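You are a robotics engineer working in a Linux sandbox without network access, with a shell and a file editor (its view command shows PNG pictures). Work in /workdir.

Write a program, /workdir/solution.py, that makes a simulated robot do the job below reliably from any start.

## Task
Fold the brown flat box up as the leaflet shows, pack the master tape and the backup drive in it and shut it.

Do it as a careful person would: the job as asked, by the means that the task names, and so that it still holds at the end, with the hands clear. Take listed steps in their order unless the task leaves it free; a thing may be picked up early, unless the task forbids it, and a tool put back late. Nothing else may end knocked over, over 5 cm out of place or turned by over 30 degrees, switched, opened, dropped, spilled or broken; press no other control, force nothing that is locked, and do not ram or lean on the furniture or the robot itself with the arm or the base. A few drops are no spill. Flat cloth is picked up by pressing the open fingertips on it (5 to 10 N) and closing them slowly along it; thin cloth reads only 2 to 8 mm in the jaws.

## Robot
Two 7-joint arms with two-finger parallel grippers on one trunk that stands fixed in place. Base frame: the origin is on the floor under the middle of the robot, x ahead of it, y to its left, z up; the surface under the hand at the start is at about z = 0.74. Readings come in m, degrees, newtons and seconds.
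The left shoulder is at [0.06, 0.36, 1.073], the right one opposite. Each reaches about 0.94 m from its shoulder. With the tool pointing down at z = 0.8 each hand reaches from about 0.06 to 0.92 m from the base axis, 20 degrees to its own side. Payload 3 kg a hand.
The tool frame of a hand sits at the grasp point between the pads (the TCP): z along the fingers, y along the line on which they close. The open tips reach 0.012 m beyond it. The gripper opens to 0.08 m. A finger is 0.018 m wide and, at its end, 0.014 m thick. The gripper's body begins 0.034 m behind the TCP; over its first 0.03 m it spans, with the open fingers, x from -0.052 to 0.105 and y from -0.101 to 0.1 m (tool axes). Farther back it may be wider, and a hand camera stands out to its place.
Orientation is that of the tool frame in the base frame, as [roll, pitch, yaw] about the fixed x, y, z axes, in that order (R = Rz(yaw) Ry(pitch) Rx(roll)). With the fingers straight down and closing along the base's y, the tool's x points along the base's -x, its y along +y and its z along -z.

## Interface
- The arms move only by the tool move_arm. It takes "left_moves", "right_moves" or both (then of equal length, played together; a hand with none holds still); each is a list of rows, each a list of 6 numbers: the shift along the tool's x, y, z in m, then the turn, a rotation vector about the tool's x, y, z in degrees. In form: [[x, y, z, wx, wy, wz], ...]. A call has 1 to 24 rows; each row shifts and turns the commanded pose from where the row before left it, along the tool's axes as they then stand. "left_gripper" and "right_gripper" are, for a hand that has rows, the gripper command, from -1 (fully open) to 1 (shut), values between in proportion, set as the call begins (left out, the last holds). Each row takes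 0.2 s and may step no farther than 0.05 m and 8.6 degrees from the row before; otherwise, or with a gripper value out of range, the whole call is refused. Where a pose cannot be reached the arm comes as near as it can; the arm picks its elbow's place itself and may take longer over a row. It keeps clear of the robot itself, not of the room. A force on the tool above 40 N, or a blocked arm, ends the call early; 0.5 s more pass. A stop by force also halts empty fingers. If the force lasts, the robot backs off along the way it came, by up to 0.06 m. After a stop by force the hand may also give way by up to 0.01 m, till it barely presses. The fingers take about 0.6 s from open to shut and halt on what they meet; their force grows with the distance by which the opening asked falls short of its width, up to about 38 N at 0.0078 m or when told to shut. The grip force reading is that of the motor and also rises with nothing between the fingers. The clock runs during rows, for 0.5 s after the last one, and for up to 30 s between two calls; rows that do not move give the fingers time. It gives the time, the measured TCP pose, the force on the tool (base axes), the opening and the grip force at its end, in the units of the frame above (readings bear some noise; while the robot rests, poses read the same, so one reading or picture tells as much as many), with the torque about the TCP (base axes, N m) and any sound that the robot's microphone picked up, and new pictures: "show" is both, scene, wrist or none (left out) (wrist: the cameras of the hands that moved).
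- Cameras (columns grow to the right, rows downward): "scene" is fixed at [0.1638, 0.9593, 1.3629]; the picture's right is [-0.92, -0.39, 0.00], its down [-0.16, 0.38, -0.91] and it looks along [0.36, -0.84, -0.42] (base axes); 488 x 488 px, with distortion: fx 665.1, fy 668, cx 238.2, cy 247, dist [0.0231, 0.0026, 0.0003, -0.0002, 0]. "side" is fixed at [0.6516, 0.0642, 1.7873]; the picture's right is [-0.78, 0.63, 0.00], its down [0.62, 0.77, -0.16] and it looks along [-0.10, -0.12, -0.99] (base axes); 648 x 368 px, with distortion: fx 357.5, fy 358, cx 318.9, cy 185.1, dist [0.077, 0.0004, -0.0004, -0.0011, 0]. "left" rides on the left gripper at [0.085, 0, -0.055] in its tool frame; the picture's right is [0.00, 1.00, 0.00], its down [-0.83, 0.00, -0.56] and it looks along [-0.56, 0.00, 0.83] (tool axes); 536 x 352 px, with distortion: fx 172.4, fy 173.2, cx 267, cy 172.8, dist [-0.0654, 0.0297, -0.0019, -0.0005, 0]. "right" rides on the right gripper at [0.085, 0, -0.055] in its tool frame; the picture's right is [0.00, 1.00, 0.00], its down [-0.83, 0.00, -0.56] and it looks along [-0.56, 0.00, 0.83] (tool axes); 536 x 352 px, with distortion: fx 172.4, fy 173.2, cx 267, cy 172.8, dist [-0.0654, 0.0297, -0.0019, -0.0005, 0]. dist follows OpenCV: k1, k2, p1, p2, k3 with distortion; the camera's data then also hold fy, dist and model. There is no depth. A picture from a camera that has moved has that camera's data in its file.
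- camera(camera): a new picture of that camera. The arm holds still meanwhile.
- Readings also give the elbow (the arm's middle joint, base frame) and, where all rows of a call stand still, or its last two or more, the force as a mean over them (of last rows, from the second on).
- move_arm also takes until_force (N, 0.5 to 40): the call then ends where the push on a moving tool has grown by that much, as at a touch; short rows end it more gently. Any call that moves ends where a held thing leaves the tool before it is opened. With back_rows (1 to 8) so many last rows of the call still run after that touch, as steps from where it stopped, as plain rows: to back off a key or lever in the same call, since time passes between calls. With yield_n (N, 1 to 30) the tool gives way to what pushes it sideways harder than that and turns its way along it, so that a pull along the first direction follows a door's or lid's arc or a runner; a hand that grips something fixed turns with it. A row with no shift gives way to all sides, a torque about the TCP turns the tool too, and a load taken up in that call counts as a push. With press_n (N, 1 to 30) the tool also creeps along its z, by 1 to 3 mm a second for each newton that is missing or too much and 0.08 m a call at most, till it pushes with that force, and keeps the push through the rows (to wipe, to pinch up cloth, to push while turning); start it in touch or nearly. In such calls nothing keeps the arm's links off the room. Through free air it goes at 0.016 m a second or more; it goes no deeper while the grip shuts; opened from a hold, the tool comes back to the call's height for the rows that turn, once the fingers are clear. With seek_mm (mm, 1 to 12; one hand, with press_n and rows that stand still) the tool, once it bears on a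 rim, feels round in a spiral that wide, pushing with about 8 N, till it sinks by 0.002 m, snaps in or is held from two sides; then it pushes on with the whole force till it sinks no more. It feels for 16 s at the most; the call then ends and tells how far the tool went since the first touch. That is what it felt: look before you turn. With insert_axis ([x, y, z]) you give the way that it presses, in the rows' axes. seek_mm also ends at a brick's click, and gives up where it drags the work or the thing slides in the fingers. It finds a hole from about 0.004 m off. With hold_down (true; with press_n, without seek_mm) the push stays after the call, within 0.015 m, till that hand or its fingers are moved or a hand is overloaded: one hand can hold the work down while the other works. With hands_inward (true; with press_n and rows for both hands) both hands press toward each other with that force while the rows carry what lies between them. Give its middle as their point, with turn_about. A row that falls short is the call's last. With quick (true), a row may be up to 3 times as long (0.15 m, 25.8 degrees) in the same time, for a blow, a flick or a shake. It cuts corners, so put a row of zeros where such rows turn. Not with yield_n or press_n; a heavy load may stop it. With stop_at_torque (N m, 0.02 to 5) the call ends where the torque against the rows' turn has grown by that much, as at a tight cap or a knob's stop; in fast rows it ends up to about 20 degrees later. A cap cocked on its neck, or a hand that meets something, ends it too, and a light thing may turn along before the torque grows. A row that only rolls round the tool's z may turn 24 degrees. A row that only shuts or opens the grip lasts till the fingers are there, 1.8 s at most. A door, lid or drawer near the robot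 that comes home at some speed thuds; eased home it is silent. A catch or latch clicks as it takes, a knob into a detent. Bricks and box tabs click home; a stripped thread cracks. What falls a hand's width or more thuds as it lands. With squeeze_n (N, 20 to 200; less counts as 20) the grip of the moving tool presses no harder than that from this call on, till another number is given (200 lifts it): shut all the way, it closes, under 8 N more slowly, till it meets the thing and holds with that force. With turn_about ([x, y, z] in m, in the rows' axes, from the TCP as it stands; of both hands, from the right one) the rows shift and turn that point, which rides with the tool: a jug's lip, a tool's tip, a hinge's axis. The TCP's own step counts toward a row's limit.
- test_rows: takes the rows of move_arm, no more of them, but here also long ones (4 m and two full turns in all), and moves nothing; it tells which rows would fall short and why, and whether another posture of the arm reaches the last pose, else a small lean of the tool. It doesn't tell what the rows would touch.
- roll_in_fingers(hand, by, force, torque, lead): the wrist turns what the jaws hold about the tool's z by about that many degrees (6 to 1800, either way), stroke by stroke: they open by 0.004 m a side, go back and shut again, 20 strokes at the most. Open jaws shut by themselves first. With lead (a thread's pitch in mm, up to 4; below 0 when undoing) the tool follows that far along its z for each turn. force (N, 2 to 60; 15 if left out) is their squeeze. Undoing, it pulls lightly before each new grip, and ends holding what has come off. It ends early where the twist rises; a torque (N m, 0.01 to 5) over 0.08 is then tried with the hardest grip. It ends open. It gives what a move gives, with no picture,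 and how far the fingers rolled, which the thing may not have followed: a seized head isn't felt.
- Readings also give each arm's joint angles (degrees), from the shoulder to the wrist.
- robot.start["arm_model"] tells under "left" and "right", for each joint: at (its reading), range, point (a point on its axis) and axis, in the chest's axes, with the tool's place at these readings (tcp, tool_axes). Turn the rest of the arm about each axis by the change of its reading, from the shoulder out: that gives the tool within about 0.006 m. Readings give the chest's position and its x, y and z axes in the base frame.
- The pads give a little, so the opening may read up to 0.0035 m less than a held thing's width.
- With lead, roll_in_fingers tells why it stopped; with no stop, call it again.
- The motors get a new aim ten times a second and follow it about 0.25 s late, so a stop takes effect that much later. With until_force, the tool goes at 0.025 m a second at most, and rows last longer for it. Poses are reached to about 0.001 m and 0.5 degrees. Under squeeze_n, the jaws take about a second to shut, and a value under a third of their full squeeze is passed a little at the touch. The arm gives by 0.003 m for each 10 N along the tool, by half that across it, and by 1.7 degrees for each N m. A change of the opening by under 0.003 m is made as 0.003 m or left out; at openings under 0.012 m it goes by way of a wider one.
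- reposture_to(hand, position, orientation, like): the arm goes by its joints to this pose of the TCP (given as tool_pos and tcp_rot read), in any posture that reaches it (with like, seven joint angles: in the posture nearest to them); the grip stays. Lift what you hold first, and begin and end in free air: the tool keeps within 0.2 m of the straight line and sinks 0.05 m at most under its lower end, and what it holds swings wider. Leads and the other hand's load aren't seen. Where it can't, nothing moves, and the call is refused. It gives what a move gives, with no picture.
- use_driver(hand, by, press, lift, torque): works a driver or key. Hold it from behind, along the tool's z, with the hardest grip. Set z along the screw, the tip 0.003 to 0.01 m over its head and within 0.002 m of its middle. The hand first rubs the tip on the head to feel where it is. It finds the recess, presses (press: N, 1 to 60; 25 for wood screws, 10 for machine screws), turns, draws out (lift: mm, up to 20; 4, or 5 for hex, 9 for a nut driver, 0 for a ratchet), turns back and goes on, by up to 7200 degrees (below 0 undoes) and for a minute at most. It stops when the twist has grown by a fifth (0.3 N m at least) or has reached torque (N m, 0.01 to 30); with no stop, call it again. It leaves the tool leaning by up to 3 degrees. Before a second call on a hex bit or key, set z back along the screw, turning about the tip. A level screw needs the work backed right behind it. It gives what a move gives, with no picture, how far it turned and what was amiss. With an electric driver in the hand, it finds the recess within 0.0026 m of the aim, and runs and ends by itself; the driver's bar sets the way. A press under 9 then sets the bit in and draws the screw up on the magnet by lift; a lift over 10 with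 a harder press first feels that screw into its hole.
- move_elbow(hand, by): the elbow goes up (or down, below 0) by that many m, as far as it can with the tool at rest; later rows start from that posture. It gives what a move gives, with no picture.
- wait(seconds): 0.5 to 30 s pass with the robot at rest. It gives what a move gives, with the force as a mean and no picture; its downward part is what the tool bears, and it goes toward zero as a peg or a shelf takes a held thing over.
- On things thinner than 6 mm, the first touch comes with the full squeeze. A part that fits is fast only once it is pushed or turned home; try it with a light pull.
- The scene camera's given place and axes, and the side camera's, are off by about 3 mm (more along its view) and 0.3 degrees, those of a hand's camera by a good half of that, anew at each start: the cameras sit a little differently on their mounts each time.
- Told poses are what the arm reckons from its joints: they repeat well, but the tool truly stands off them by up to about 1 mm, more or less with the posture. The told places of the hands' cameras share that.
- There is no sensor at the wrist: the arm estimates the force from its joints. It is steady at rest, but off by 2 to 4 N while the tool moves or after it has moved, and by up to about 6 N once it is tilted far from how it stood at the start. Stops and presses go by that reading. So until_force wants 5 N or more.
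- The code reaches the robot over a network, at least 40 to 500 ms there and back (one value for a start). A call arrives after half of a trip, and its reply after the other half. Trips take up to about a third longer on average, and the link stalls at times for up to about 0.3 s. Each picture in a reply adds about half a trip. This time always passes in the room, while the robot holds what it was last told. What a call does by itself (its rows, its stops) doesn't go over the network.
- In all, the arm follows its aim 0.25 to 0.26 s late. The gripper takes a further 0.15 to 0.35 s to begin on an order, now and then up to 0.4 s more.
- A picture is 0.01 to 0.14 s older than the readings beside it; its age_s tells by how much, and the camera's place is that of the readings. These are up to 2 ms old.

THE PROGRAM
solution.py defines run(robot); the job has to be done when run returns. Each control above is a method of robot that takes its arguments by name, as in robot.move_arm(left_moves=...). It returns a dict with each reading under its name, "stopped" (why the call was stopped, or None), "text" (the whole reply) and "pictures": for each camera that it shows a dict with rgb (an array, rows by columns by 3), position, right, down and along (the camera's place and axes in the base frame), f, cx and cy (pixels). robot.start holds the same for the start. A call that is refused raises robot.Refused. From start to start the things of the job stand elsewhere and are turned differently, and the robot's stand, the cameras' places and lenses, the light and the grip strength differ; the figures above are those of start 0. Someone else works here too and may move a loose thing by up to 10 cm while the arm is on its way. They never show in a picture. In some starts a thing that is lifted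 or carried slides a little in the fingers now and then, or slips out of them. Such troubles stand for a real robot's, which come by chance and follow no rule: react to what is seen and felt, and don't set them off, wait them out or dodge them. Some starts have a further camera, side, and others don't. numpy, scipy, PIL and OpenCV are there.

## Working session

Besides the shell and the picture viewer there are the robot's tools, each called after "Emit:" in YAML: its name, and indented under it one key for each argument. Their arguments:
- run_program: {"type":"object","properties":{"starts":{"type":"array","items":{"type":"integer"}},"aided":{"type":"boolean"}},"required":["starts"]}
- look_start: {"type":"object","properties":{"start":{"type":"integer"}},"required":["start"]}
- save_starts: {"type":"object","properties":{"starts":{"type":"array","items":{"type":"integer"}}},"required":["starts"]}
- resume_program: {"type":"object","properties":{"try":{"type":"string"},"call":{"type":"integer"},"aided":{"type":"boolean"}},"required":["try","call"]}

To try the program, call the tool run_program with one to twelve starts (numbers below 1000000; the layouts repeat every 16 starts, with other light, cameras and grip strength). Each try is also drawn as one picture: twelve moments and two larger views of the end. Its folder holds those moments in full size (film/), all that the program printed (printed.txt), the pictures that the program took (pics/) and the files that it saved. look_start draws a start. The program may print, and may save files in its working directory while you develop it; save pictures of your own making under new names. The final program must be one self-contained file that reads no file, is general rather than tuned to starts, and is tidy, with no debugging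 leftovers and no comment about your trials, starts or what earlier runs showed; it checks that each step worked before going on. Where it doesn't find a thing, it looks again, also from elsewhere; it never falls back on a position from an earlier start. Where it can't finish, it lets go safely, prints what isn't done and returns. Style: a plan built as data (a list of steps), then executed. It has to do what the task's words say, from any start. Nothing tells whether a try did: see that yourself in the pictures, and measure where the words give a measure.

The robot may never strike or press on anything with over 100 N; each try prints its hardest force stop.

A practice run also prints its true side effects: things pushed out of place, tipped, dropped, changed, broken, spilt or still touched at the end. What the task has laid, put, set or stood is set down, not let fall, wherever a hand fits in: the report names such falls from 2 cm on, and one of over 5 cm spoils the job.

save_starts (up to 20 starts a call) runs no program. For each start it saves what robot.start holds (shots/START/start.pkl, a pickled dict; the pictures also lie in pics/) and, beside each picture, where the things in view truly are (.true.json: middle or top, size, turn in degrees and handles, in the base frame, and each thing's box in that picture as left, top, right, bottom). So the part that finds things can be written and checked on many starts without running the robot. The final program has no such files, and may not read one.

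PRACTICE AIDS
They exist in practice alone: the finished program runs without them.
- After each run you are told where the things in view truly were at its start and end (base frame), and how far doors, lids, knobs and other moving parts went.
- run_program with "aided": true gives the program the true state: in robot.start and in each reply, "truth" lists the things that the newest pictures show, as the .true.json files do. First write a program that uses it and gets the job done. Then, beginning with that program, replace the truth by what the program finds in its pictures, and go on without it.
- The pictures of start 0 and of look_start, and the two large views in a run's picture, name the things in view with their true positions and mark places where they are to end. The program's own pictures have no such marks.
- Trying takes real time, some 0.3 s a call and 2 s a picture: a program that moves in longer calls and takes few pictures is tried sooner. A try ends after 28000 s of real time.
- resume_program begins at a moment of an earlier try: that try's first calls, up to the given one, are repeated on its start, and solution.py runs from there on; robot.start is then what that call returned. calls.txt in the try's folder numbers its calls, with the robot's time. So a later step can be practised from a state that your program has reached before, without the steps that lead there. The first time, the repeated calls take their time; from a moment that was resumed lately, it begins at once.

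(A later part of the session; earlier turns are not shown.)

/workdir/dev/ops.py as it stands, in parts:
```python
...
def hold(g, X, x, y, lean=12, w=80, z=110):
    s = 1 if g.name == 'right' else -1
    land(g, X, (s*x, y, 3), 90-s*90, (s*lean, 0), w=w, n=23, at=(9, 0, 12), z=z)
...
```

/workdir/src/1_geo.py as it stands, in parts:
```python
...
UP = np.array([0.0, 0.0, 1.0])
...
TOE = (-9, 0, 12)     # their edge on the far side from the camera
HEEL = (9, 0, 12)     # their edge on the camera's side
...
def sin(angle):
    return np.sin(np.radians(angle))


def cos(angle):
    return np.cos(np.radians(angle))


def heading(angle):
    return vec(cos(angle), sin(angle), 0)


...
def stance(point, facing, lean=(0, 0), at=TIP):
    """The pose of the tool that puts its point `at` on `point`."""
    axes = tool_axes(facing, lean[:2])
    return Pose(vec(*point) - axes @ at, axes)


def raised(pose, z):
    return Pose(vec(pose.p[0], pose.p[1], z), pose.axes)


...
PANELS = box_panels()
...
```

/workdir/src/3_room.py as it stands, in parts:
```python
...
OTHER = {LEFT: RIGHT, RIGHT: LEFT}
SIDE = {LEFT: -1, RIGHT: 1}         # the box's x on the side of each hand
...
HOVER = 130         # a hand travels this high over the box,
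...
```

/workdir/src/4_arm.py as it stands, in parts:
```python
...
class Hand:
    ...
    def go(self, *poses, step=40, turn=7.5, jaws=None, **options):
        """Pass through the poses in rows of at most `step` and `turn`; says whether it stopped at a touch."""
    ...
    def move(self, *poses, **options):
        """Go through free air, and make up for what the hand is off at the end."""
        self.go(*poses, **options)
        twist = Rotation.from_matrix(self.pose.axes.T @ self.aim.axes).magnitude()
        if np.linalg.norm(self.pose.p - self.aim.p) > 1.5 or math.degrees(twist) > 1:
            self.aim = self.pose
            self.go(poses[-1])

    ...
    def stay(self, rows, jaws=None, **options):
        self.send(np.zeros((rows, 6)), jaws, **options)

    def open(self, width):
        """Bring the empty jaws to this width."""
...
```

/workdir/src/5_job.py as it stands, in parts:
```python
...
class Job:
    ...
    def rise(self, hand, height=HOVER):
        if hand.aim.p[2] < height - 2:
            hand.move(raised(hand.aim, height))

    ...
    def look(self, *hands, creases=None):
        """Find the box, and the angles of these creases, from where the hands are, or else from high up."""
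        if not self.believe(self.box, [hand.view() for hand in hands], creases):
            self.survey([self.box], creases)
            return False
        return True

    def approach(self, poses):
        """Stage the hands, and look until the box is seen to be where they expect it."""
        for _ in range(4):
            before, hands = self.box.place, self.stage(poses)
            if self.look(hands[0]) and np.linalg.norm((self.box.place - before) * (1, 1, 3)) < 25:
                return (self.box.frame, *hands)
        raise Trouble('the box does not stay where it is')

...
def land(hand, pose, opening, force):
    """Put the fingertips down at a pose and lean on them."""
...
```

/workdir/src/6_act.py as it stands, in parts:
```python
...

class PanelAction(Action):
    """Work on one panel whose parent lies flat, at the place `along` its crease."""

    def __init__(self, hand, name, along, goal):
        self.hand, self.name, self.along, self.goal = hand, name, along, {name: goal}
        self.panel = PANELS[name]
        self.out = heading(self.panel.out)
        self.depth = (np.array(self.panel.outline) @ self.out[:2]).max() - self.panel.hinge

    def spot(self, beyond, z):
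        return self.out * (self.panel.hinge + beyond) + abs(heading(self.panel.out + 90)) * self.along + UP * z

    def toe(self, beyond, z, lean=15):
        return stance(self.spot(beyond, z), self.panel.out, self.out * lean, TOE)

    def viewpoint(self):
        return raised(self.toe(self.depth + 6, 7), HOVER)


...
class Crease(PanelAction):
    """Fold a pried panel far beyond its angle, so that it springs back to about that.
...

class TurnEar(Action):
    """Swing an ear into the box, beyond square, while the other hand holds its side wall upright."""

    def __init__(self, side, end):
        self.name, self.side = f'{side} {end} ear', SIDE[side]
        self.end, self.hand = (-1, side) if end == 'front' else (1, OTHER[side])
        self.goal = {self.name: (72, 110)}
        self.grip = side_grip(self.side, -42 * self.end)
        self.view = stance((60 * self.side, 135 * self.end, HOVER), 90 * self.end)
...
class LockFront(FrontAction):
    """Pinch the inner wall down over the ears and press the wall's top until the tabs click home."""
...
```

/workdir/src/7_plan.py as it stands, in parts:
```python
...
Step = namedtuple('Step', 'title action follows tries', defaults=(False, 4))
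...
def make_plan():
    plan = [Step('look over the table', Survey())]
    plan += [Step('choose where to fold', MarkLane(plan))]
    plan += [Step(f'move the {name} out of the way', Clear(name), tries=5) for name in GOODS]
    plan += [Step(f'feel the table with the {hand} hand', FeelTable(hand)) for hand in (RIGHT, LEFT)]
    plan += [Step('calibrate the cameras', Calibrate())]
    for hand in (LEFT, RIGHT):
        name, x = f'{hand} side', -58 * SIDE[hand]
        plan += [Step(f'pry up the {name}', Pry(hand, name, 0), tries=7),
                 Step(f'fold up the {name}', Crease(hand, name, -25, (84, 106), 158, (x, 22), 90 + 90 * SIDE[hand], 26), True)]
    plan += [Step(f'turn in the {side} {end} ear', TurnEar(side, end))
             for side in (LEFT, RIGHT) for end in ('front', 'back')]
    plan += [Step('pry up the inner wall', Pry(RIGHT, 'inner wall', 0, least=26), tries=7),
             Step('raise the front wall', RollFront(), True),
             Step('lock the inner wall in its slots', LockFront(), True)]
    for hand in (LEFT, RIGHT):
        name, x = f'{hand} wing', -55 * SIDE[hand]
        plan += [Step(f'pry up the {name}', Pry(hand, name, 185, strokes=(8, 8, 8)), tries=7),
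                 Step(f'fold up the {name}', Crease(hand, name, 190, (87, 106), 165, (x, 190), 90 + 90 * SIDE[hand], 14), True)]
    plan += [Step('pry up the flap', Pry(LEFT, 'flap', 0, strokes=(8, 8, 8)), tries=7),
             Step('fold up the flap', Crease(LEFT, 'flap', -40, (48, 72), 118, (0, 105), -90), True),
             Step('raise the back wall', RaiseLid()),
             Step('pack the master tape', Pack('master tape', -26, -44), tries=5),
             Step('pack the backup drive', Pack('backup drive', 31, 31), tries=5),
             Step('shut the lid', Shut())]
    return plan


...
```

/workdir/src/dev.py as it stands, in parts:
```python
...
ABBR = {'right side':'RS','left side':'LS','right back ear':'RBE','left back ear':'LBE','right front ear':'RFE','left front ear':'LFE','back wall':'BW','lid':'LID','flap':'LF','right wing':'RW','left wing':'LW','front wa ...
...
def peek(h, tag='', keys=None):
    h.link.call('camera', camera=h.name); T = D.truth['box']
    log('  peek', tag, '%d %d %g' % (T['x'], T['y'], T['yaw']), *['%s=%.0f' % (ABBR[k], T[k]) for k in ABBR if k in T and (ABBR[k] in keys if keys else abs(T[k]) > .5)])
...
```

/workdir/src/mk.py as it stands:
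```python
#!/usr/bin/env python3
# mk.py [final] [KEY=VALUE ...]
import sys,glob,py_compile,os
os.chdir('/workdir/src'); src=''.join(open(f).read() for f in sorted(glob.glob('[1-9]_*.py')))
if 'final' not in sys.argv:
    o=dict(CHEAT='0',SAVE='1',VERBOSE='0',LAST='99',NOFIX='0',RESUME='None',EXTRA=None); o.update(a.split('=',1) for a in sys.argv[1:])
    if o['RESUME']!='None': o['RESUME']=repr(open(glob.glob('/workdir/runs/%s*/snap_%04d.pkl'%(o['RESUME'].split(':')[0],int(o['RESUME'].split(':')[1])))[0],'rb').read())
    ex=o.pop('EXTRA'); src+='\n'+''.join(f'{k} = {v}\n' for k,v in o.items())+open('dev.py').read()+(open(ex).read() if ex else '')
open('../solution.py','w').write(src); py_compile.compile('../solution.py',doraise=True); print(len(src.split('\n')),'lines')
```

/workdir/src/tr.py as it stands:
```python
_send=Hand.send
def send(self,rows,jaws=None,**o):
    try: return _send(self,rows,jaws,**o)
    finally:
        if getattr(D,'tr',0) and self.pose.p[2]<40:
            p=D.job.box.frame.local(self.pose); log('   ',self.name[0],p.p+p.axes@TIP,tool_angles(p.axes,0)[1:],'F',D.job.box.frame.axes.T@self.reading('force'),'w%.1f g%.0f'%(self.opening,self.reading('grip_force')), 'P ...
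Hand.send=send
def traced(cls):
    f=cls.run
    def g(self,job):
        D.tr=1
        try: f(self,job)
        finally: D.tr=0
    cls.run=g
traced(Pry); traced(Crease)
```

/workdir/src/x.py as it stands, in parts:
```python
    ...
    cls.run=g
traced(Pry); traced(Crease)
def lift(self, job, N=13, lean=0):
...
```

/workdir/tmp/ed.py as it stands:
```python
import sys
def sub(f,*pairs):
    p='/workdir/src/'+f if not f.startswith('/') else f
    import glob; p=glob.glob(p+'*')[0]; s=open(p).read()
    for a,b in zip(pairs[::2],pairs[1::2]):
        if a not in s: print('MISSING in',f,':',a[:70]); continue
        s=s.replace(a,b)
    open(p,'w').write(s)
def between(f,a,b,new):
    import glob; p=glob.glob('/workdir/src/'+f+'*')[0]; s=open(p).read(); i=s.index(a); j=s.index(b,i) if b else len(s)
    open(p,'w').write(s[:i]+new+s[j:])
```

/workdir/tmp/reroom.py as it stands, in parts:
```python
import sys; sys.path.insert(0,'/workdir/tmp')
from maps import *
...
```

```bash
cd /workdir; python3 - <<'E'
import sys; sys.path.insert(0,'/workdir/tmp')
from ed import *
between('6_',"class PanelAction","class TurnEar",'''class Crease(Action):
    """Fold a panel far beyond its angle with the shut fingers, so that it springs back to about that.

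    The other hand holds the blank down at `hold`, with its camera towards `hold_facing`. A flat panel
    offers nothing to get under, so the fingers first push on its edge and lift it by friction.
    """
    lifted = 14  # from this slope on, the fingers get under the edge

    def __init__(self, hand, name, along, goal, peak, hold, hold_facing, press=0):
        self.hand, self.name, self.along, self.goal = hand, name, along, {name: goal}
        self.peak, self.press, panel = peak, press, PANELS[name]
        self.facing, self.out, self.hinge = panel.out, heading(panel.out), panel.hinge
        self.depth = (np.array(panel.outline) @ self.out[:2]).max() - self.hinge
        self.hold = stance((*hold, 3), hold_facing, heading(hold_facing) * 12, HEEL)
        self.view = raised(self.toe(self.depth + 6, 7), HOVER)
        self.stances = [(hand, pose) for pose in (self.toe(self.depth + 6, 7), self.edge(50), self.arc(peak))]
        self.stances += [(OTHER[hand], self.hold)]
        self.feet = [self.toe(self.depth - 20, 0).p[:2], self.hold.p[:2]]

    def toe(self, beyond, z, lean=15):
        point = self.out * (self.hinge + beyond) + abs(heading(self.facing + 90)) * self.along + UP * z
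        return stance(point, self.facing, self.out * lean, TOE)

    def edge(self, angle, push=8):
        """The fingers pushing on the edge of the panel at this slope, along the panel."""
        return self.toe((self.depth - push) * cos(angle) + 1.5 * sin(angle),
                        (self.depth - push / 2) * sin(angle), -min(angle + 2, 24))

    def arc(self, angle):
        """The fingers behind the panel, and from 140 degrees on on top of its edge."""
        radius = self.depth - np.interp(angle, (100, 125, 140), (9, 6, 0))
        return self.toe(radius * cos(angle) + 1.5 * sin(angle) - np.interp(angle, (125, 140), (0, 6)),
                        1.5 + radius * sin(angle) - 1.5 * cos(angle), np.interp(angle, (100, 150), (15, 0)))

    def lift(self, frame, hand):
        hand.move(frame(self.toe(self.depth + 6, 12, 0)), frame(self.edge(0, -5)))
        hand.go(frame(self.edge(0)), *[frame(self.edge(angle)) for angle in range(6, 55, 6)], step=5)
        hand.go(frame(self.edge(54, -3)), frame(self.toe(self.depth + 6, 36, 0)), step=10)

    def fold(self, frame, hand):
        depth, clear = self.depth, min(75, 0.56 * self.peak - 18)
        hand.move(frame(self.toe(depth + 7, 30)), frame(self.toe(depth + 6, 6)))
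        path = [self.toe(depth - 3, 6), self.toe(0.73 * depth, 0.68 * depth - 8)]
        path += [self.arc(angle) for angle in [*np.arange(50, self.peak - 5, 15), self.peak]]
        hand.go(*map(frame, path), step=7)
        if self.press:
            hand.stay(10, press_n=self.press)
        path = [self.arc(angle) for angle in [*np.arange(self.peak - 15, clear, -15), clear]]
        hand.go(*map(frame, path + [self.toe(depth * cos(clear) + 8, depth + 14)]), step=8)

    def run(self, job):
        frame, hand, holder = job.approach({self.hand: self.view, OTHER[self.hand]: raised(self.hold, HOVER)})
        hand.open(0)
        land(holder, frame(self.hold), 80, 27)
        hand.move(frame(self.view))
        if job.box.state[self.name] < self.lifted:
            self.lift(frame, hand)
        self.fold(frame, hand)
        hand.move(frame(self.view))
        job.rise(holder)
        job.look(hand, creases={self.name: (0, 125)})


''')
between('7_',"    for hand in (LEFT, RIGHT):\n        name, x = f'{hand} side'","             Step('raise the back wall'","""    plan += [Step(f'fold up the {hand} side', Crease(hand, f'{hand} side', -25, (80, 106), 158, (-58 * SIDE[hand], 22),
                                                     90 + 90 * SIDE[hand], 26)) for hand in (LEFT, RIGHT)]
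    plan += [Step(f'turn in the {side} {end} ear', TurnEar(side, end))
             for side in (LEFT, RIGHT) for end in ('front', 'back')]
    plan += [Step('bend the inner wall', Crease(RIGHT, 'inner wall', 0, (40, 115), 165, (0, 55), 90)),
             Step('lock the inner wall in its slots', LockFront(), True)]
    plan += [Step(f'fold up the {hand} wing', Crease(hand, f'{hand} wing', 195, (85, 106), 165, (-55 * SIDE[hand], 195),
                                                     90 + 90 * SIDE[hand], 14)) for hand in (LEFT, RIGHT)]
    plan += [Step('fold up the flap', Crease(LEFT, 'flap', -30, (48, 72), 118, (0, 105), -90)),
""")
sub('7_',"90 + 90 * SIDE[hand]","90 + 90 * SIDE[hand]")
E
cd src; sed -i 's/traced(Pry); //' tr.py; cat tr.py > x.py; cat >> x.py <<'E'
def exp(job,plan):
    for a in [s.action for s in make_plan() if isinstance(s.action,Crease)]:
        self=a; k=ABBR[self.name]; keys=[k,'FW','WT'] if k=='IW' else [k]
        frame, hand, holder = job.approach({self.hand: self.view, OTHER[self.hand]: raised(self.hold, HOVER)})
        hand.open(0); land(holder, frame(self.hold), 80, 27); hand.move(frame(self.view)); D.tr=1
        self.lift(frame,hand); D.tr=0; peek(hand,'',keys)
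        hand.move(frame(self.view)); job.rise(holder); job.look(hand, creases={self.name: (0, 60)})
    raise Halt
execute=exp
E
./mk.py NOFIX=1 EXTRA=x.py RESUME=065:71
```

```text
1608 lines
```

Emit:
resume_program:
  try: "065_start7"
  call: 71
  aided: true

```text
start 7: the program ran to its end; ended at 221 s after 55 calls; force stops 0; side effects: masters box is still touched; masters box inner is still touched; picture: runs/069_start7/film.png
truly, at the start (base frame, m): brown flat box middle [0.533, -0.047, 0.741], turned -93.0 degrees; master tape middle [0.555, 0.146, 0.748], turned -15.0 degrees; brown flat box inside top [0.535, -0.047, 0.743], turned -93.0 degrees; backup drive middle [0.78, 0.147, 0.749], turned -132.0 degrees; brown flat box right back ear middle [0.624, -0.16, 0.741], turned to 0.0 degrees (shut 90.0, open 0.0); brown flat box right lid wing middle [0.721, -0.156, 0.741], turned to 0.0 degrees (shut 90.0, open 0.0); brown flat box right side middle [0.527, -0.155, 0.741], turned to 0.0 degrees (shut 90.0, open 0.0); brown flat box back wall middle [0.631, -0.052, 0.741], turned to -0.0 degrees (shut 90.0, open 0.0); brown flat box lid middle [0.724, -0.058, 0.741], turned to 0.0 degrees (shut 90.0, open 0.0); purple strip knob middle [0.508, 0.328, 0.749], turned -110.0 degrees; brown strip knob middle [0.568, 0.276, 0.749], turned -80.0 degrees; brown flat box right front ear middle [0.426, -0.149, 0.741], turned to -0.0 degrees (shut 90.0, open 0.0); orange fader cap middle [0.568, 0.328, 0.748], turned -105.0 degrees; brown strip knob middle [0.508, 0.38, 0.749], turned -125.0 degrees; brown flat box lid flap middle [0.812, -0.063, 0.741], turned to 0.0 degrees (shut 90.0, open 0.0); red key cap middle [0.568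, 0.38, 0.747], turned -78.0 degrees
truly, at the end (base frame, m): brown flat box middle [0.538, -0.047, 0.741], turned -94.0 degrees; master tape middle [0.49, 0.231, 0.748], turned 90.0 degrees; brown flat box inside top [0.54, -0.047, 0.743], turned -94.0 degrees; backup drive middle [0.779, 0.238, 0.749], turned -90.0 degrees; brown flat box inner wall middle [0.391, -0.038, 0.746], turned to 2.1 degrees (shut 90.0, open 0.0); brown flat box back wall middle [0.636, -0.053, 0.741], turned to 0.2 degrees (shut 90.0, open 0.0); brown flat box wall top middle [0.416, -0.039, 0.744], turned to 2.3 degrees (shut 90.0, open 0.0); brown flat box front wall middle [0.44, -0.041, 0.742], turned to 2.4 degrees (shut 90.0, open 0.0); brown flat box right back ear middle [0.629, -0.16, 0.745], turned to 0.1 degrees (shut 90.0, open 0.0); brown flat box right side middle [0.532, -0.155, 0.745], turned to 9.8 degrees (shut 90.0, open 0.0); brown flat box left back ear middle [0.643, 0.055, 0.742], turned to 0.1 degrees (shut 90.0, open 0.0); brown flat box left side middle [0.545, 0.061, 0.742], turned to 2.4 degrees (shut 90.0, open 0.0); brown flat box right front ear middle [0.431, -0.148, 0.745], turned to -0.0 degrees (shut 90.0, open 0.0); brown flat box left front ear middle [0.445, 0.067, 0.742], turned to -0.0 degrees (shut 90.0, open 0.0); brown flat box lid middle [0.729, -0.059, 0.742], turned to -0.2 degrees (shut 90.0, open 0.0); brown flat box right lid wing middle [0.726, -0.157, 0.742], turned to -0.0 degrees (shut 90.0, open 0.0)
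truly, parts that move: brown flat box right back ear turns from 90 (shut) to 0 (open) degrees: 0 at the start, 0 to 0.1 on the way, 0.1 at the end; brown flat box right lid wing turns from 90 (shut) to 0 (open) degrees: 0 at the start, 0 to 0 on the way, -0 at the end; brown flat box right side turns from 90 (shut) to 0 (open) degrees: 0 at the start, 0 to 9.8 on the way, 9.8 at the end; brown flat box back wall turns from 90 (shut) to 0 (open) degrees: -0 at the start, -0 to 0.2 on the way, 0.2 at the end; brown flat box lid turns from 90 (shut) to 0 (open) degrees: 0 at the start, -0.2 to 0 on the way, -0.2 at the end; brown flat box right front ear turns from 90 (shut) to 0 (open) degrees: -0 at the start, -0 to -0 on the way, -0 at the end; brown flat box lid flap turns from 90 (shut) to 0 (open) degrees: 0 at the start, 0 to 0 on the way, -0 at the end; brown flat box left back ear turns from 90 (shut) to 0 (open) degrees: 0 at the start, 0 to 0.1 on the way, 0.1 at the end
crash
```

```bash
cd /workdir; ./L 38
```

```text
== runs/069_start7
75 see box 1 [531 -46 -94] q0.90 err [-1.8 0.1 -0.7] 
83 l [-143.5 -26.1 0.4] [2 -0.1] F [-1.5 1.2 3.6] w0.0 g24 
86 peek 534 -47 -93 LS=2
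89 see box 1 [531 -45 -94] q0.92 err [-2.9 1.5 -0.8] LS 5/2 
94 see box 1 [533 -46 -93] q0.90 err [-1.3 1.2 -0.1] 
103 r [144 -25.7 0.4] [-2.1 0 ] F [0.6 -2 1.8] w0.0 g25 
106 peek 535 -46 -93 RS=10
109 see box 1 [534 -45 -93] q0.88 err [-1.4 1.1 -0.1] RS 9/10 
117 see box 1 [534 -46 -93] q0.77 err [-1.4 -0.1 -0.4] 
125 r [0.9 -181.4 0.3] [-0.1 1.8] F [-0.6 -1.1 0.8] w0.0 g25 
126 r [0.5 -171.6 9.9] [0.2 14.2] F [-0.8 -8.6 0.7] w0.0 g26 
126 Traceback (most recent call last):
 File "solution.py", line 1578, in run
 left = execute(job, plan[first:LAST+1]); snapshot(job, LAST+1-len(left))
 File "solution.py", line 1604, in exp
 self.lift(frame,hand); D.tr=0; peek(hand,'',keys)
 ~~~~~~~~~^^^^^^^^^^^^
 File "solution.py", line 1020, in lift
 hand.go(frame(self.edge(0)), *[frame(self.edge(angle)) for angle in range(6, 55, 6)], step=5)
 ~~~~~~~^^^^^^^^^^^^^^^^^^^^^^^^^^^^^^^^^^^^^^^^^^^^^^^^^^^^^^^^^^^^^^^^^^^^^^^^^^^^^^^^^^^^^^
 File "solution.py", line 670, in go
 raise Trouble(f'the {self.name} hand fell short')
<run_path>.Trouble: the right hand fell short
126 real 54s
```

```bash
cd /workdir/src; wc -l *; cat mk.py; cat ../L
```

```text
  229 1_geo.py
  200 2_see.py
  118 3_room.py
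  185 4_arm.py
  181 5_job.py
  465 6_act.py
   89 7_plan.py
  109 dev.py
    9 mk.py
   15 tr.py
   24 x.py
 1624 total
#!/usr/bin/env python3
# mk.py [final] [KEY=VALUE ...]
import sys,glob,py_compile,os
os.chdir('/workdir/src'); src=''.join(open(f).read() for f in sorted(glob.glob('[1-9]_*.py')))
if 'final' not in sys.argv:
    o=dict(CHEAT='0',SAVE='1',VERBOSE='0',LAST='99',NOFIX='0',RESUME='None',EXTRA=None); o.update(a.split('=',1) for a in sys.argv[1:])
    if o['RESUME']!='None': o['RESUME']=repr(open(glob.glob('/workdir/runs/%s*/snap_%04d.pkl'%(o['RESUME'].split(':')[0],int(o['RESUME'].split(':')[1])))[0],'rb').read())
    ex=o.pop('EXTRA'); src+='\n'+''.join(f'{k} = {v}\n' for k,v in o.items())+open('dev.py').read()+(open(ex).read() if ex else '')
open('../solution.py','w').write(src); py_compile.compile('../solution.py',doraise=True); print(len(src.split('\n')),'lines')
#!/bin/bash
# L [from-call] : newest log(s)
r=$(ls runs | tail -1 | cut -c1-3); for d in runs/${R:-$r}_start${S:-*}; do echo "== $d"; awk -v a=${1:-0} '$1+0>=a || $1 !~ /^[0-9]+$/' $d/log.txt | sed 's/  */ /g; s/\[ /[/g; s/\. / /g; s/\.\]/]/g' | cut -c1-${W:-170} | grep -E "${G:-.}"; done
```

```bash
cd /workdir/src; cat 1_geo.py 4_arm.py
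```

```text
"""Fold a flat mailer box, pack a master tape and a backup drive in it and shut it.

Lengths are in mm, angles in degrees, forces in N. Places are in the robot's axes, with heights counted
from the table. The box's frame has its origin under the middle of the base, x across the box and y
towards the lid.
"""
import itertools
import math
from collections import Counter, namedtuple
from contextlib import suppress

import cv2
import numpy as np
from scipy.optimize import least_squares
from scipy.spatial.transform import Rotation


class Trouble(Exception):
    """A move or a look did not go as planned."""


# ---------------------------------------------------------------------------------------- geometry

UP = np.array([0.0, 0.0, 1.0])
TIP = (0, 0, 12)      # tool frame: the middle of the finger ends
TOE = (-9, 0, 12)     # their edge on the far side from the camera
HEEL = (9, 0, 12)     # their edge on the camera's side


def vec(*values):
    return np.array(values, float)


def sin(angle):
    return np.sin(np.radians(angle))


def cos(angle):
    return np.cos(np.radians(angle))


def heading(angle):
    return vec(cos(angle), sin(angle), 0)


def wrap(angle):
    return (angle + 180) % 360 - 180


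def unit(v):
    return v / np.maximum(np.linalg.norm(v, axis=-1, keepdims=True), 1e-9)


def rotation(rotvec):
    return Rotation.from_rotvec(rotvec, degrees=True).as_matrix()


def tool_axes(facing, lean=(0, 0)):
    """Fingers down, the camera on the side `facing`, the wrist leaning towards +x and +y by `lean`."""
    return rotation([-lean[1], lean[0], 0]) @ rotation(UP * facing) @ np.diag([1.0, -1, -1])


def tool_angles(axes, middle):
    """The inverse of tool_axes, as [facing, lean x, lean y], with facing within 180 of `middle`."""
    up = -axes[:, 2]
    lean = unit(up[:2]) * math.degrees(math.atan2(math.hypot(up[0], up[1]), up[2]))
    x = rotation([lean[1], -lean[0], 0]) @ axes[:, 0]
    return vec(middle + wrap(math.degrees(math.atan2(x[1], x[0])) - middle), *lean)


Pose = namedtuple('Pose', 'p axes')


def stance(point, facing, lean=(0, 0), at=TIP):
    """The pose of the tool that puts its point `at` on `point`."""
    axes = tool_axes(facing, lean[:2])
    return Pose(vec(*point) - axes @ at, axes)


def raised(pose, z):
    return Pose(vec(pose.p[0], pose.p[1], z), pose.axes)


class Frame:
    """A place on the table. Called with a pose in its own axes, it gives that pose in the robot's."""

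    def __init__(self, x, y, yaw, z=0):
        self.origin, self.axes = vec(x, y, z), rotation(UP * yaw)

    def __call__(self, pose):
        return Pose(self.origin + self.axes @ pose.p, self.axes @ pose.axes)

    def local(self, pose):
        return Pose(self.axes.T @ (pose.p - self.origin), self.axes.T @ pose.axes)


# ------------------------------------------------------------------------------------------ things

# A panel leaves its parent in the direction `out`, at a crease that lies `hinge` from the origin in
# that direction. Its outline is convex and is given as it lies in the flat blank.
Panel = namedtuple('Panel', 'parent out hinge outline')


def both_sides(*half):
    return list(half) + [(-x, y) for x, y in reversed(half)]


def box_panels():
    panels = {
        'base': Panel(None, 0, 0, both_sides((86.5, -76.5), (86.5, 76.5))),
        'front wall': Panel('base', -90, 76.5, both_sides((86, -119), (86, -76.5))),
        'wall top': Panel('front wall', -90, 119, both_sides((83, -126), (83, -119))),
        'inner wall': Panel('wall top', -90, 126, both_sides((80.5, -167.5), (82.5, -126))),
        'back wall': Panel('base', 90, 76.5, both_sides((86, 76.5), (86, 119.5))),
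        'lid': Panel('back wall', 90, 119.5, both_sides((82.3, 119.5), (82.3, 262.5))),
        'flap': Panel('lid', 90, 262.5, both_sides((77, 262.5), (66, 296.5))),
    }
    side = [(86.5, -73), (129.5, -73), (129.5, 73), (86.5, 73)]
    front_ear = [(89, -73), (89, -128), (117, -128), (127, -109), (127, -73)]
    back_ear = [(89, 73), (127, 73), (127, 103), (118, 122), (89, 122)]
    wing = [(82.3, 123), (92, 127), (100, 135), (116, 161), (116, 245), (82.3, 257)]
    for name, sign, out in (('left', -1, 180), ('right', 1, 0)):
        panels[f'{name} side'] = Panel('base', out, 86.5, np.multiply(side, (sign, 1)))
        panels[f'{name} front ear'] = Panel(f'{name} side', -90, 73, np.multiply(front_ear, (sign, 1)))
        panels[f'{name} back ear'] = Panel(f'{name} side', 90, 73, np.multiply(back_ear, (sign, 1)))
        panels[f'{name} wing'] = Panel('lid', out, 82.3, np.multiply(wing, (sign, 1)))
    return panels


PANELS = box_panels()

# Colours are log(red / green), log(blue / green) and log brightness, less those of the table.
TABLE, CARD = vec(0, 0, 0), vec(0.31, -0.165, 0.05)
ORANGE, BLUE, LABEL = vec(0.74, -0.45, -0.1), vec(0.02, 0.2, -0.3), vec(0.12, 0.1, 0.5)
SHADED_CARD, GREY = vec(0.45, -0.28, -0.7), vec(0.15, 0.03, -0.3)
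COLOURS = np.array([TABLE, CARD, SHADED_CARD, ORANGE, BLUE, LABEL, GREY])

Goods = namedtuple('Goods', 'length width height colour')
GOODS = {'master tape': Goods(80, 56, 17, BLUE), 'backup drive': Goods(100, 50, 18, ORANGE)}


class Thing:
    """A tree of flat panels. Its state is a dict of x, y, yaw, z and the angle of each crease."""

    def __init__(self, name, panels, thickness, colour, shows):
        self.name, self.panels, self.thickness, self.colour = name, panels, thickness, colour
        self.shows = vec(*shows)  # how much each of COLOURS speaks for this thing
        self.names = list(panels)
        self.state = dict.fromkeys(['x', 'y', 'yaw', 'z'] + self.names[1:], 0.0)
        self.corners, faces, samples = [], [], []
        for index, panel in enumerate(panels.values()):
            ring = np.c_[panel.outline, np.zeros(len(panel.outline))]
            self.corners.append(np.r_[ring, ring + UP * thickness])
            planes = [(*UP, thickness), (*-UP, 0)]
            for a, b in zip(ring, np.roll(ring, -1, 0)):
                normal = unit(np.cross(b - a, UP))
                normal *= np.sign(normal @ (a - ring.mean(0)))
                planes.append((*normal, normal @ a))
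                count = max(1, round(np.linalg.norm(b - a) / 6))
                samples += [(index, *(a + (b - a) * (i + 0.5) / count + UP * z), *unit(b - a))
                            for i in range(count) for z in (0, thickness)]
            faces.append(planes + planes[:1] * (8 - len(planes)))
        self.faces, samples = np.array(faces), np.array(samples)
        self.owner, self.points, self.tangents = samples[:, 0].astype(int), samples[:, 1:4], samples[:, 4:]

    @property
    def place(self):
        return vec(self.state['x'], self.state['y'], self.state['yaw'])

    @property
    def frame(self):
        return Frame(*self.place, self.state['z'])

    def placed(self, state):
        """The axes and the shift that take each panel from the flat blank to where it is."""
        frame = Frame(state['x'], state['y'], state['yaw'], state['z'])
        moves = [(frame.axes, frame.origin)]
        for name in self.names[1:]:
            panel = self.panels[name]
            axes, shift = moves[self.names.index(panel.parent)]
            fold = rotation(heading(panel.out - 90) * state[name])
            hinge = heading(panel.out) * panel.hinge + UP * self.thickness / 2
            moves.append((axes @ fold, shift + axes @ (hinge - fold @ hinge)))
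        return np.array([m[0] for m in moves]), np.array([m[1] for m in moves])

    def rim(self, state, which=slice(None)):
        """Points along the edges of the panels, and the direction of the edge at each."""
        axes, shifts = (a[self.owner[which]] for a in self.placed(state))
        return (np.einsum('nij,nj->ni', axes, self.points[which]) + shifts,
                np.einsum('nij,nj->ni', axes, self.tangents[which]))

    def hulls(self, state):
        return [corners @ axes.T + shift for corners, axes, shift in zip(self.corners, *self.placed(state))]

    def hanging_on(self, creases):
        """For each panel, whether one of these creases moves it."""
        moved = set(creases)
        for name, panel in self.panels.items():
            if panel.parent in moved:
                moved.add(name)
        return np.array([name in moved for name in self.names])

    def cast(self, state, eye, rays, ground):
        """How far each ray gets, and the colour that it should show."""
        axes, shifts = self.placed(state)
        normals = np.einsum('pij,pfj->pfi', axes, self.faces[..., :3])
        gaps = self.faces[..., 3] + np.einsum('pfi,pi->pf', normals, shifts - eye)
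        slopes = (rays @ normals.reshape(-1, 3).T + 1e-12).reshape(len(rays), *gaps.shape)
        reach = gaps / slopes
        entries = np.where(slopes < 0, reach, -np.inf)
        depth = entries.max(2)
        depth[(depth < 0) | (depth > np.where(slopes > 0, reach, np.inf).min(2))] = np.inf
        ray, panel = np.arange(len(rays)), depth.argmin(1)
        face, depth = entries[ray, panel].argmax(1), depth[ray, panel]
        light = np.where(face < 2, 0.45 + 0.55 * np.clip(normals[panel, face, 2], 0, 1), 0.6)
        return depth, np.where(np.isfinite(depth)[:, None], self.colour + np.outer(np.log(light), UP), ground)


def new_box():
    return Thing('box', PANELS, 3, CARD, (0, 1, 1, 0.5, 0.3, 0.3, 0.2))


def new_goods(name):
    length, width, height, colour = GOODS[name]
    top = Panel(None, 0, 0, both_sides((length / 2, -width / 2), (length / 2, width / 2)))
    shows = (0, 0, 0.3, 1, 0, 0.5, 0.3) if colour is ORANGE else (0, 0, 0, 0, 1, 0.8, 0.4)
    return Thing(name, {'body': top}, height, colour, shows)


# ---------------------------------------------------------------------------------------- the arms

TABLE_HEIGHT = 740


class Arm:
    """The joints of one arm, for choosing a posture with the elbow raised and a little outward."""

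    def __init__(self, start, name):
        model, chest = start['arm_model'][name], vec(*start['chest axes']).T
        origin = vec(*start['chest position']) - UP * TABLE_HEIGHT / 1000
        self.side, self.at = -SIDE[name], vec(*model['at'])
        self.least, self.most = vec(*model['range']).T + [[8], [-8]]
        self.least[1] = 8
        self.points = (vec(*model['point']) @ chest.T + origin) * 1000
        self.axes = unit(vec(*model['axis']) @ chest.T)
        self.tool = Pose((chest @ model['tcp'] + origin) * 1000, chest @ vec(*model['tool_axes']).T)

    def forward(self, joints):
        """The tool's pose and the places of the joints."""
        axes, shift, places = np.eye(3), np.zeros(3), []
        for turn, point in zip(rotation(self.axes * (joints - self.at)[:, None]), self.points):
            places.append(axes @ point + shift)
            axes, shift = axes @ turn, shift + axes @ (point - turn @ point)
        return Pose(axes @ self.tool.p + shift, axes @ self.tool.axes), places

    def swivel(self, places):
        """How far the elbow is swung outward from straight above the line from shoulder to wrist."""
        line, elbow = unit(places[5] - places[0]), places[3] - places[0]
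        sideways = unit(np.cross(UP, line))
        return self.side * math.degrees(math.atan2(elbow @ sideways, elbow @ np.cross(line, sideways)))

    def posture(self, pose, wall):
        def misses(joints):
            tool, places = self.forward(joints)
            turn = Rotation.from_matrix(tool.axes.T @ pose.axes).as_rotvec(degrees=True)
            return np.r_[tool.p - pose.p, 3 * turn, (self.swivel(places) - 42) / 10,
                         max(0, wall + 130 - places[3][1]) / 10]

        roll = self.side * (tool_angles(pose.axes, 180 - 90 * self.side)[0] - 180) + 40
        guess = np.clip(vec(20, 20, 20, 120, 0, 50, roll), self.least + 1, self.most - 1)
        return least_squares(misses, guess, bounds=(self.least, self.most), max_nfev=60).x


class Link:
    """The line to the robot, with its last reply and the clicks heard so far."""

    def __init__(self, robot):
        self.robot, self.last, self.clicks = robot, robot.start, 0

    def call(self, control, **arguments):
        try:
            reply = getattr(self.robot, control)(**arguments)
        except self.robot.Refused as refusal:
            raise Trouble(f'{control} was refused: {refusal}') from refusal
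        self.last = {**self.last, **reply}
        self.clicks += sum(line.count('click') for line in reply['text'].splitlines() if 'heard' in line)
        return reply


class Hand:
    """One hand, moved by poses in the robot's frame. `aim` is the pose that it was last sent to."""

    def __init__(self, link, name):
        self.link, self.name = link, name
        self.arm, self.lens = Arm(link.last, name), Lens()
        self.offset = UP * TABLE_HEIGHT  # what the arm's own reckoning adds to a place
        self.aim = self.pose

    def reading(self, key):
        return self.link.last[f'{self.name}_{key}']

    @property
    def pose(self):
        return Pose(vec(*self.reading('tool_pos')) * 1000 - self.offset,
                    Rotation.from_euler('xyz', self.reading('tcp_rot'), degrees=True).as_matrix())

    @property
    def opening(self):
        return self.reading('grip_width') * 1000

    def view(self):
        picture = self.link.call('camera', camera=self.name)['pictures'][self.name]
        picture = {**picture, 'position': vec(*picture['position']) * 1000 - self.offset}
        return View(picture, self.lens, self.pose, self.opening)

    def correct(self, error):
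        """Take account of the hand's places having been reckoned too great by this much."""
        self.offset = self.offset + error
        self.aim = Pose(self.aim.p - error, self.aim.axes)

    def send(self, rows, jaws=None, **options):
        """One call of move_arm; says whether it was stopped. Only a stop that was asked for is no trouble."""
        options[f'{self.name}_moves'] = [[float(v) for v in row] for row in rows]
        if jaws is not None:
            options[f'{self.name}_gripper'] = float(np.clip(1 - jaws / 40, -1, 1))
        if 'press_n' in options:
            options['insert_axis'] = [float(v) for v in -self.aim.axes[2]]
        stopped = self.link.call('move_arm', **options)['stopped']
        if stopped or 'press_n' in options:
            self.aim = self.pose
        if stopped and 'until_force' not in options:
            raise Trouble(f'the {self.name} hand {stopped}')
        return bool(stopped)

    def go(self, *poses, step=40, turn=7.5, jaws=None, **options):
        """Pass through the poses in rows of at most `step` and `turn`; says whether it stopped at a touch."""
        rows, at = [], self.aim
        for pose in poses:
            a, b = (np.r_[q.p, tool_angles(q.axes, FACING[self.name])] for q in (at, pose))
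            count = max(np.linalg.norm((b - a)[:3]) / step, np.linalg.norm((b - a)[3:]) / turn)
            for value in np.linspace(a, b, max(1, math.ceil(count - 1e-6)) + 1)[1:]:
                to = Pose(value[:3], tool_axes(value[3], value[4:]))
                rows.append(np.r_[at.axes.T @ (to.p - at.p) / 1000,
                                  Rotation.from_matrix(at.axes.T @ to.axes).as_rotvec(degrees=True)])
                at = to
        for first in range(0, len(rows), 24):
            if self.send(rows[first:first + 24], jaws, **options):
                return True
        self.aim = self.pose if 'press_n' in options else at
        if np.linalg.norm(self.pose.p - at.p) > 18:
            self.aim = self.pose
            raise Trouble(f'the {self.name} hand fell short')
        return False

    def move(self, *poses, **options):
        """Go through free air, and make up for what the hand is off at the end."""
        self.go(*poses, **options)
        twist = Rotation.from_matrix(self.pose.axes.T @ self.aim.axes).magnitude()
        if np.linalg.norm(self.pose.p - self.aim.p) > 1.5 or math.degrees(twist) > 1:
            self.aim = self.pose
            self.go(poses[-1])

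    def shift(self, by, **options):
        return self.go(Pose(self.aim.p + by, self.aim.axes), **options)

    def fly(self, pose, wall):
        """Go to the pose by the joints, so that the arm arrives in a known posture."""
        try:
            stopped = self.link.call(
                'reposture_to', hand=self.name, position=((pose.p + self.offset) / 1000).tolist(),
                orientation=Rotation.from_matrix(pose.axes).as_euler('xyz', degrees=True).tolist(),
                like=self.arm.posture(pose, wall).tolist())['stopped']
        except Trouble:
            return self.move(pose)
        self.aim = self.pose if stopped else pose
        if stopped:
            raise Trouble(f'the {self.name} hand {stopped}')

    def stay(self, rows, jaws=None, **options):
        self.send(np.zeros((rows, 6)), jaws, **options)

    def open(self, width):
        """Bring the empty jaws to this width."""
        for _ in range(4):
            if abs(self.opening - width) < 3:
                return
            self.stay(2, width, squeeze_n=200)
        if abs(self.opening - width) >= 3:
            raise Trouble(f'the {self.name} jaws are held up')

    def grasp(self, squeeze):
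        """Shut the jaws until they stand still, and give their opening."""
        self.stay(3, 0, squeeze_n=squeeze)
        for _ in range(4):
            before = self.opening
            self.stay(1)
            if before - self.opening < 0.5:
                break
        return self.opening

    def touch(self, depth=16):
        """Sink until the hand meets something."""
        if not self.shift(-UP * depth, step=3, until_force=6):
            raise Trouble(f'the {self.name} hand met nothing')

    def bear(self, force):
        """Lean on what is under the hand with this force."""
        for _ in range(6):
            missing = force - self.reading('force')[2]
            if abs(missing) < 2.5:
                return
            self.shift(-UP * np.clip(missing / 3.3, -6, 6), step=2)
```

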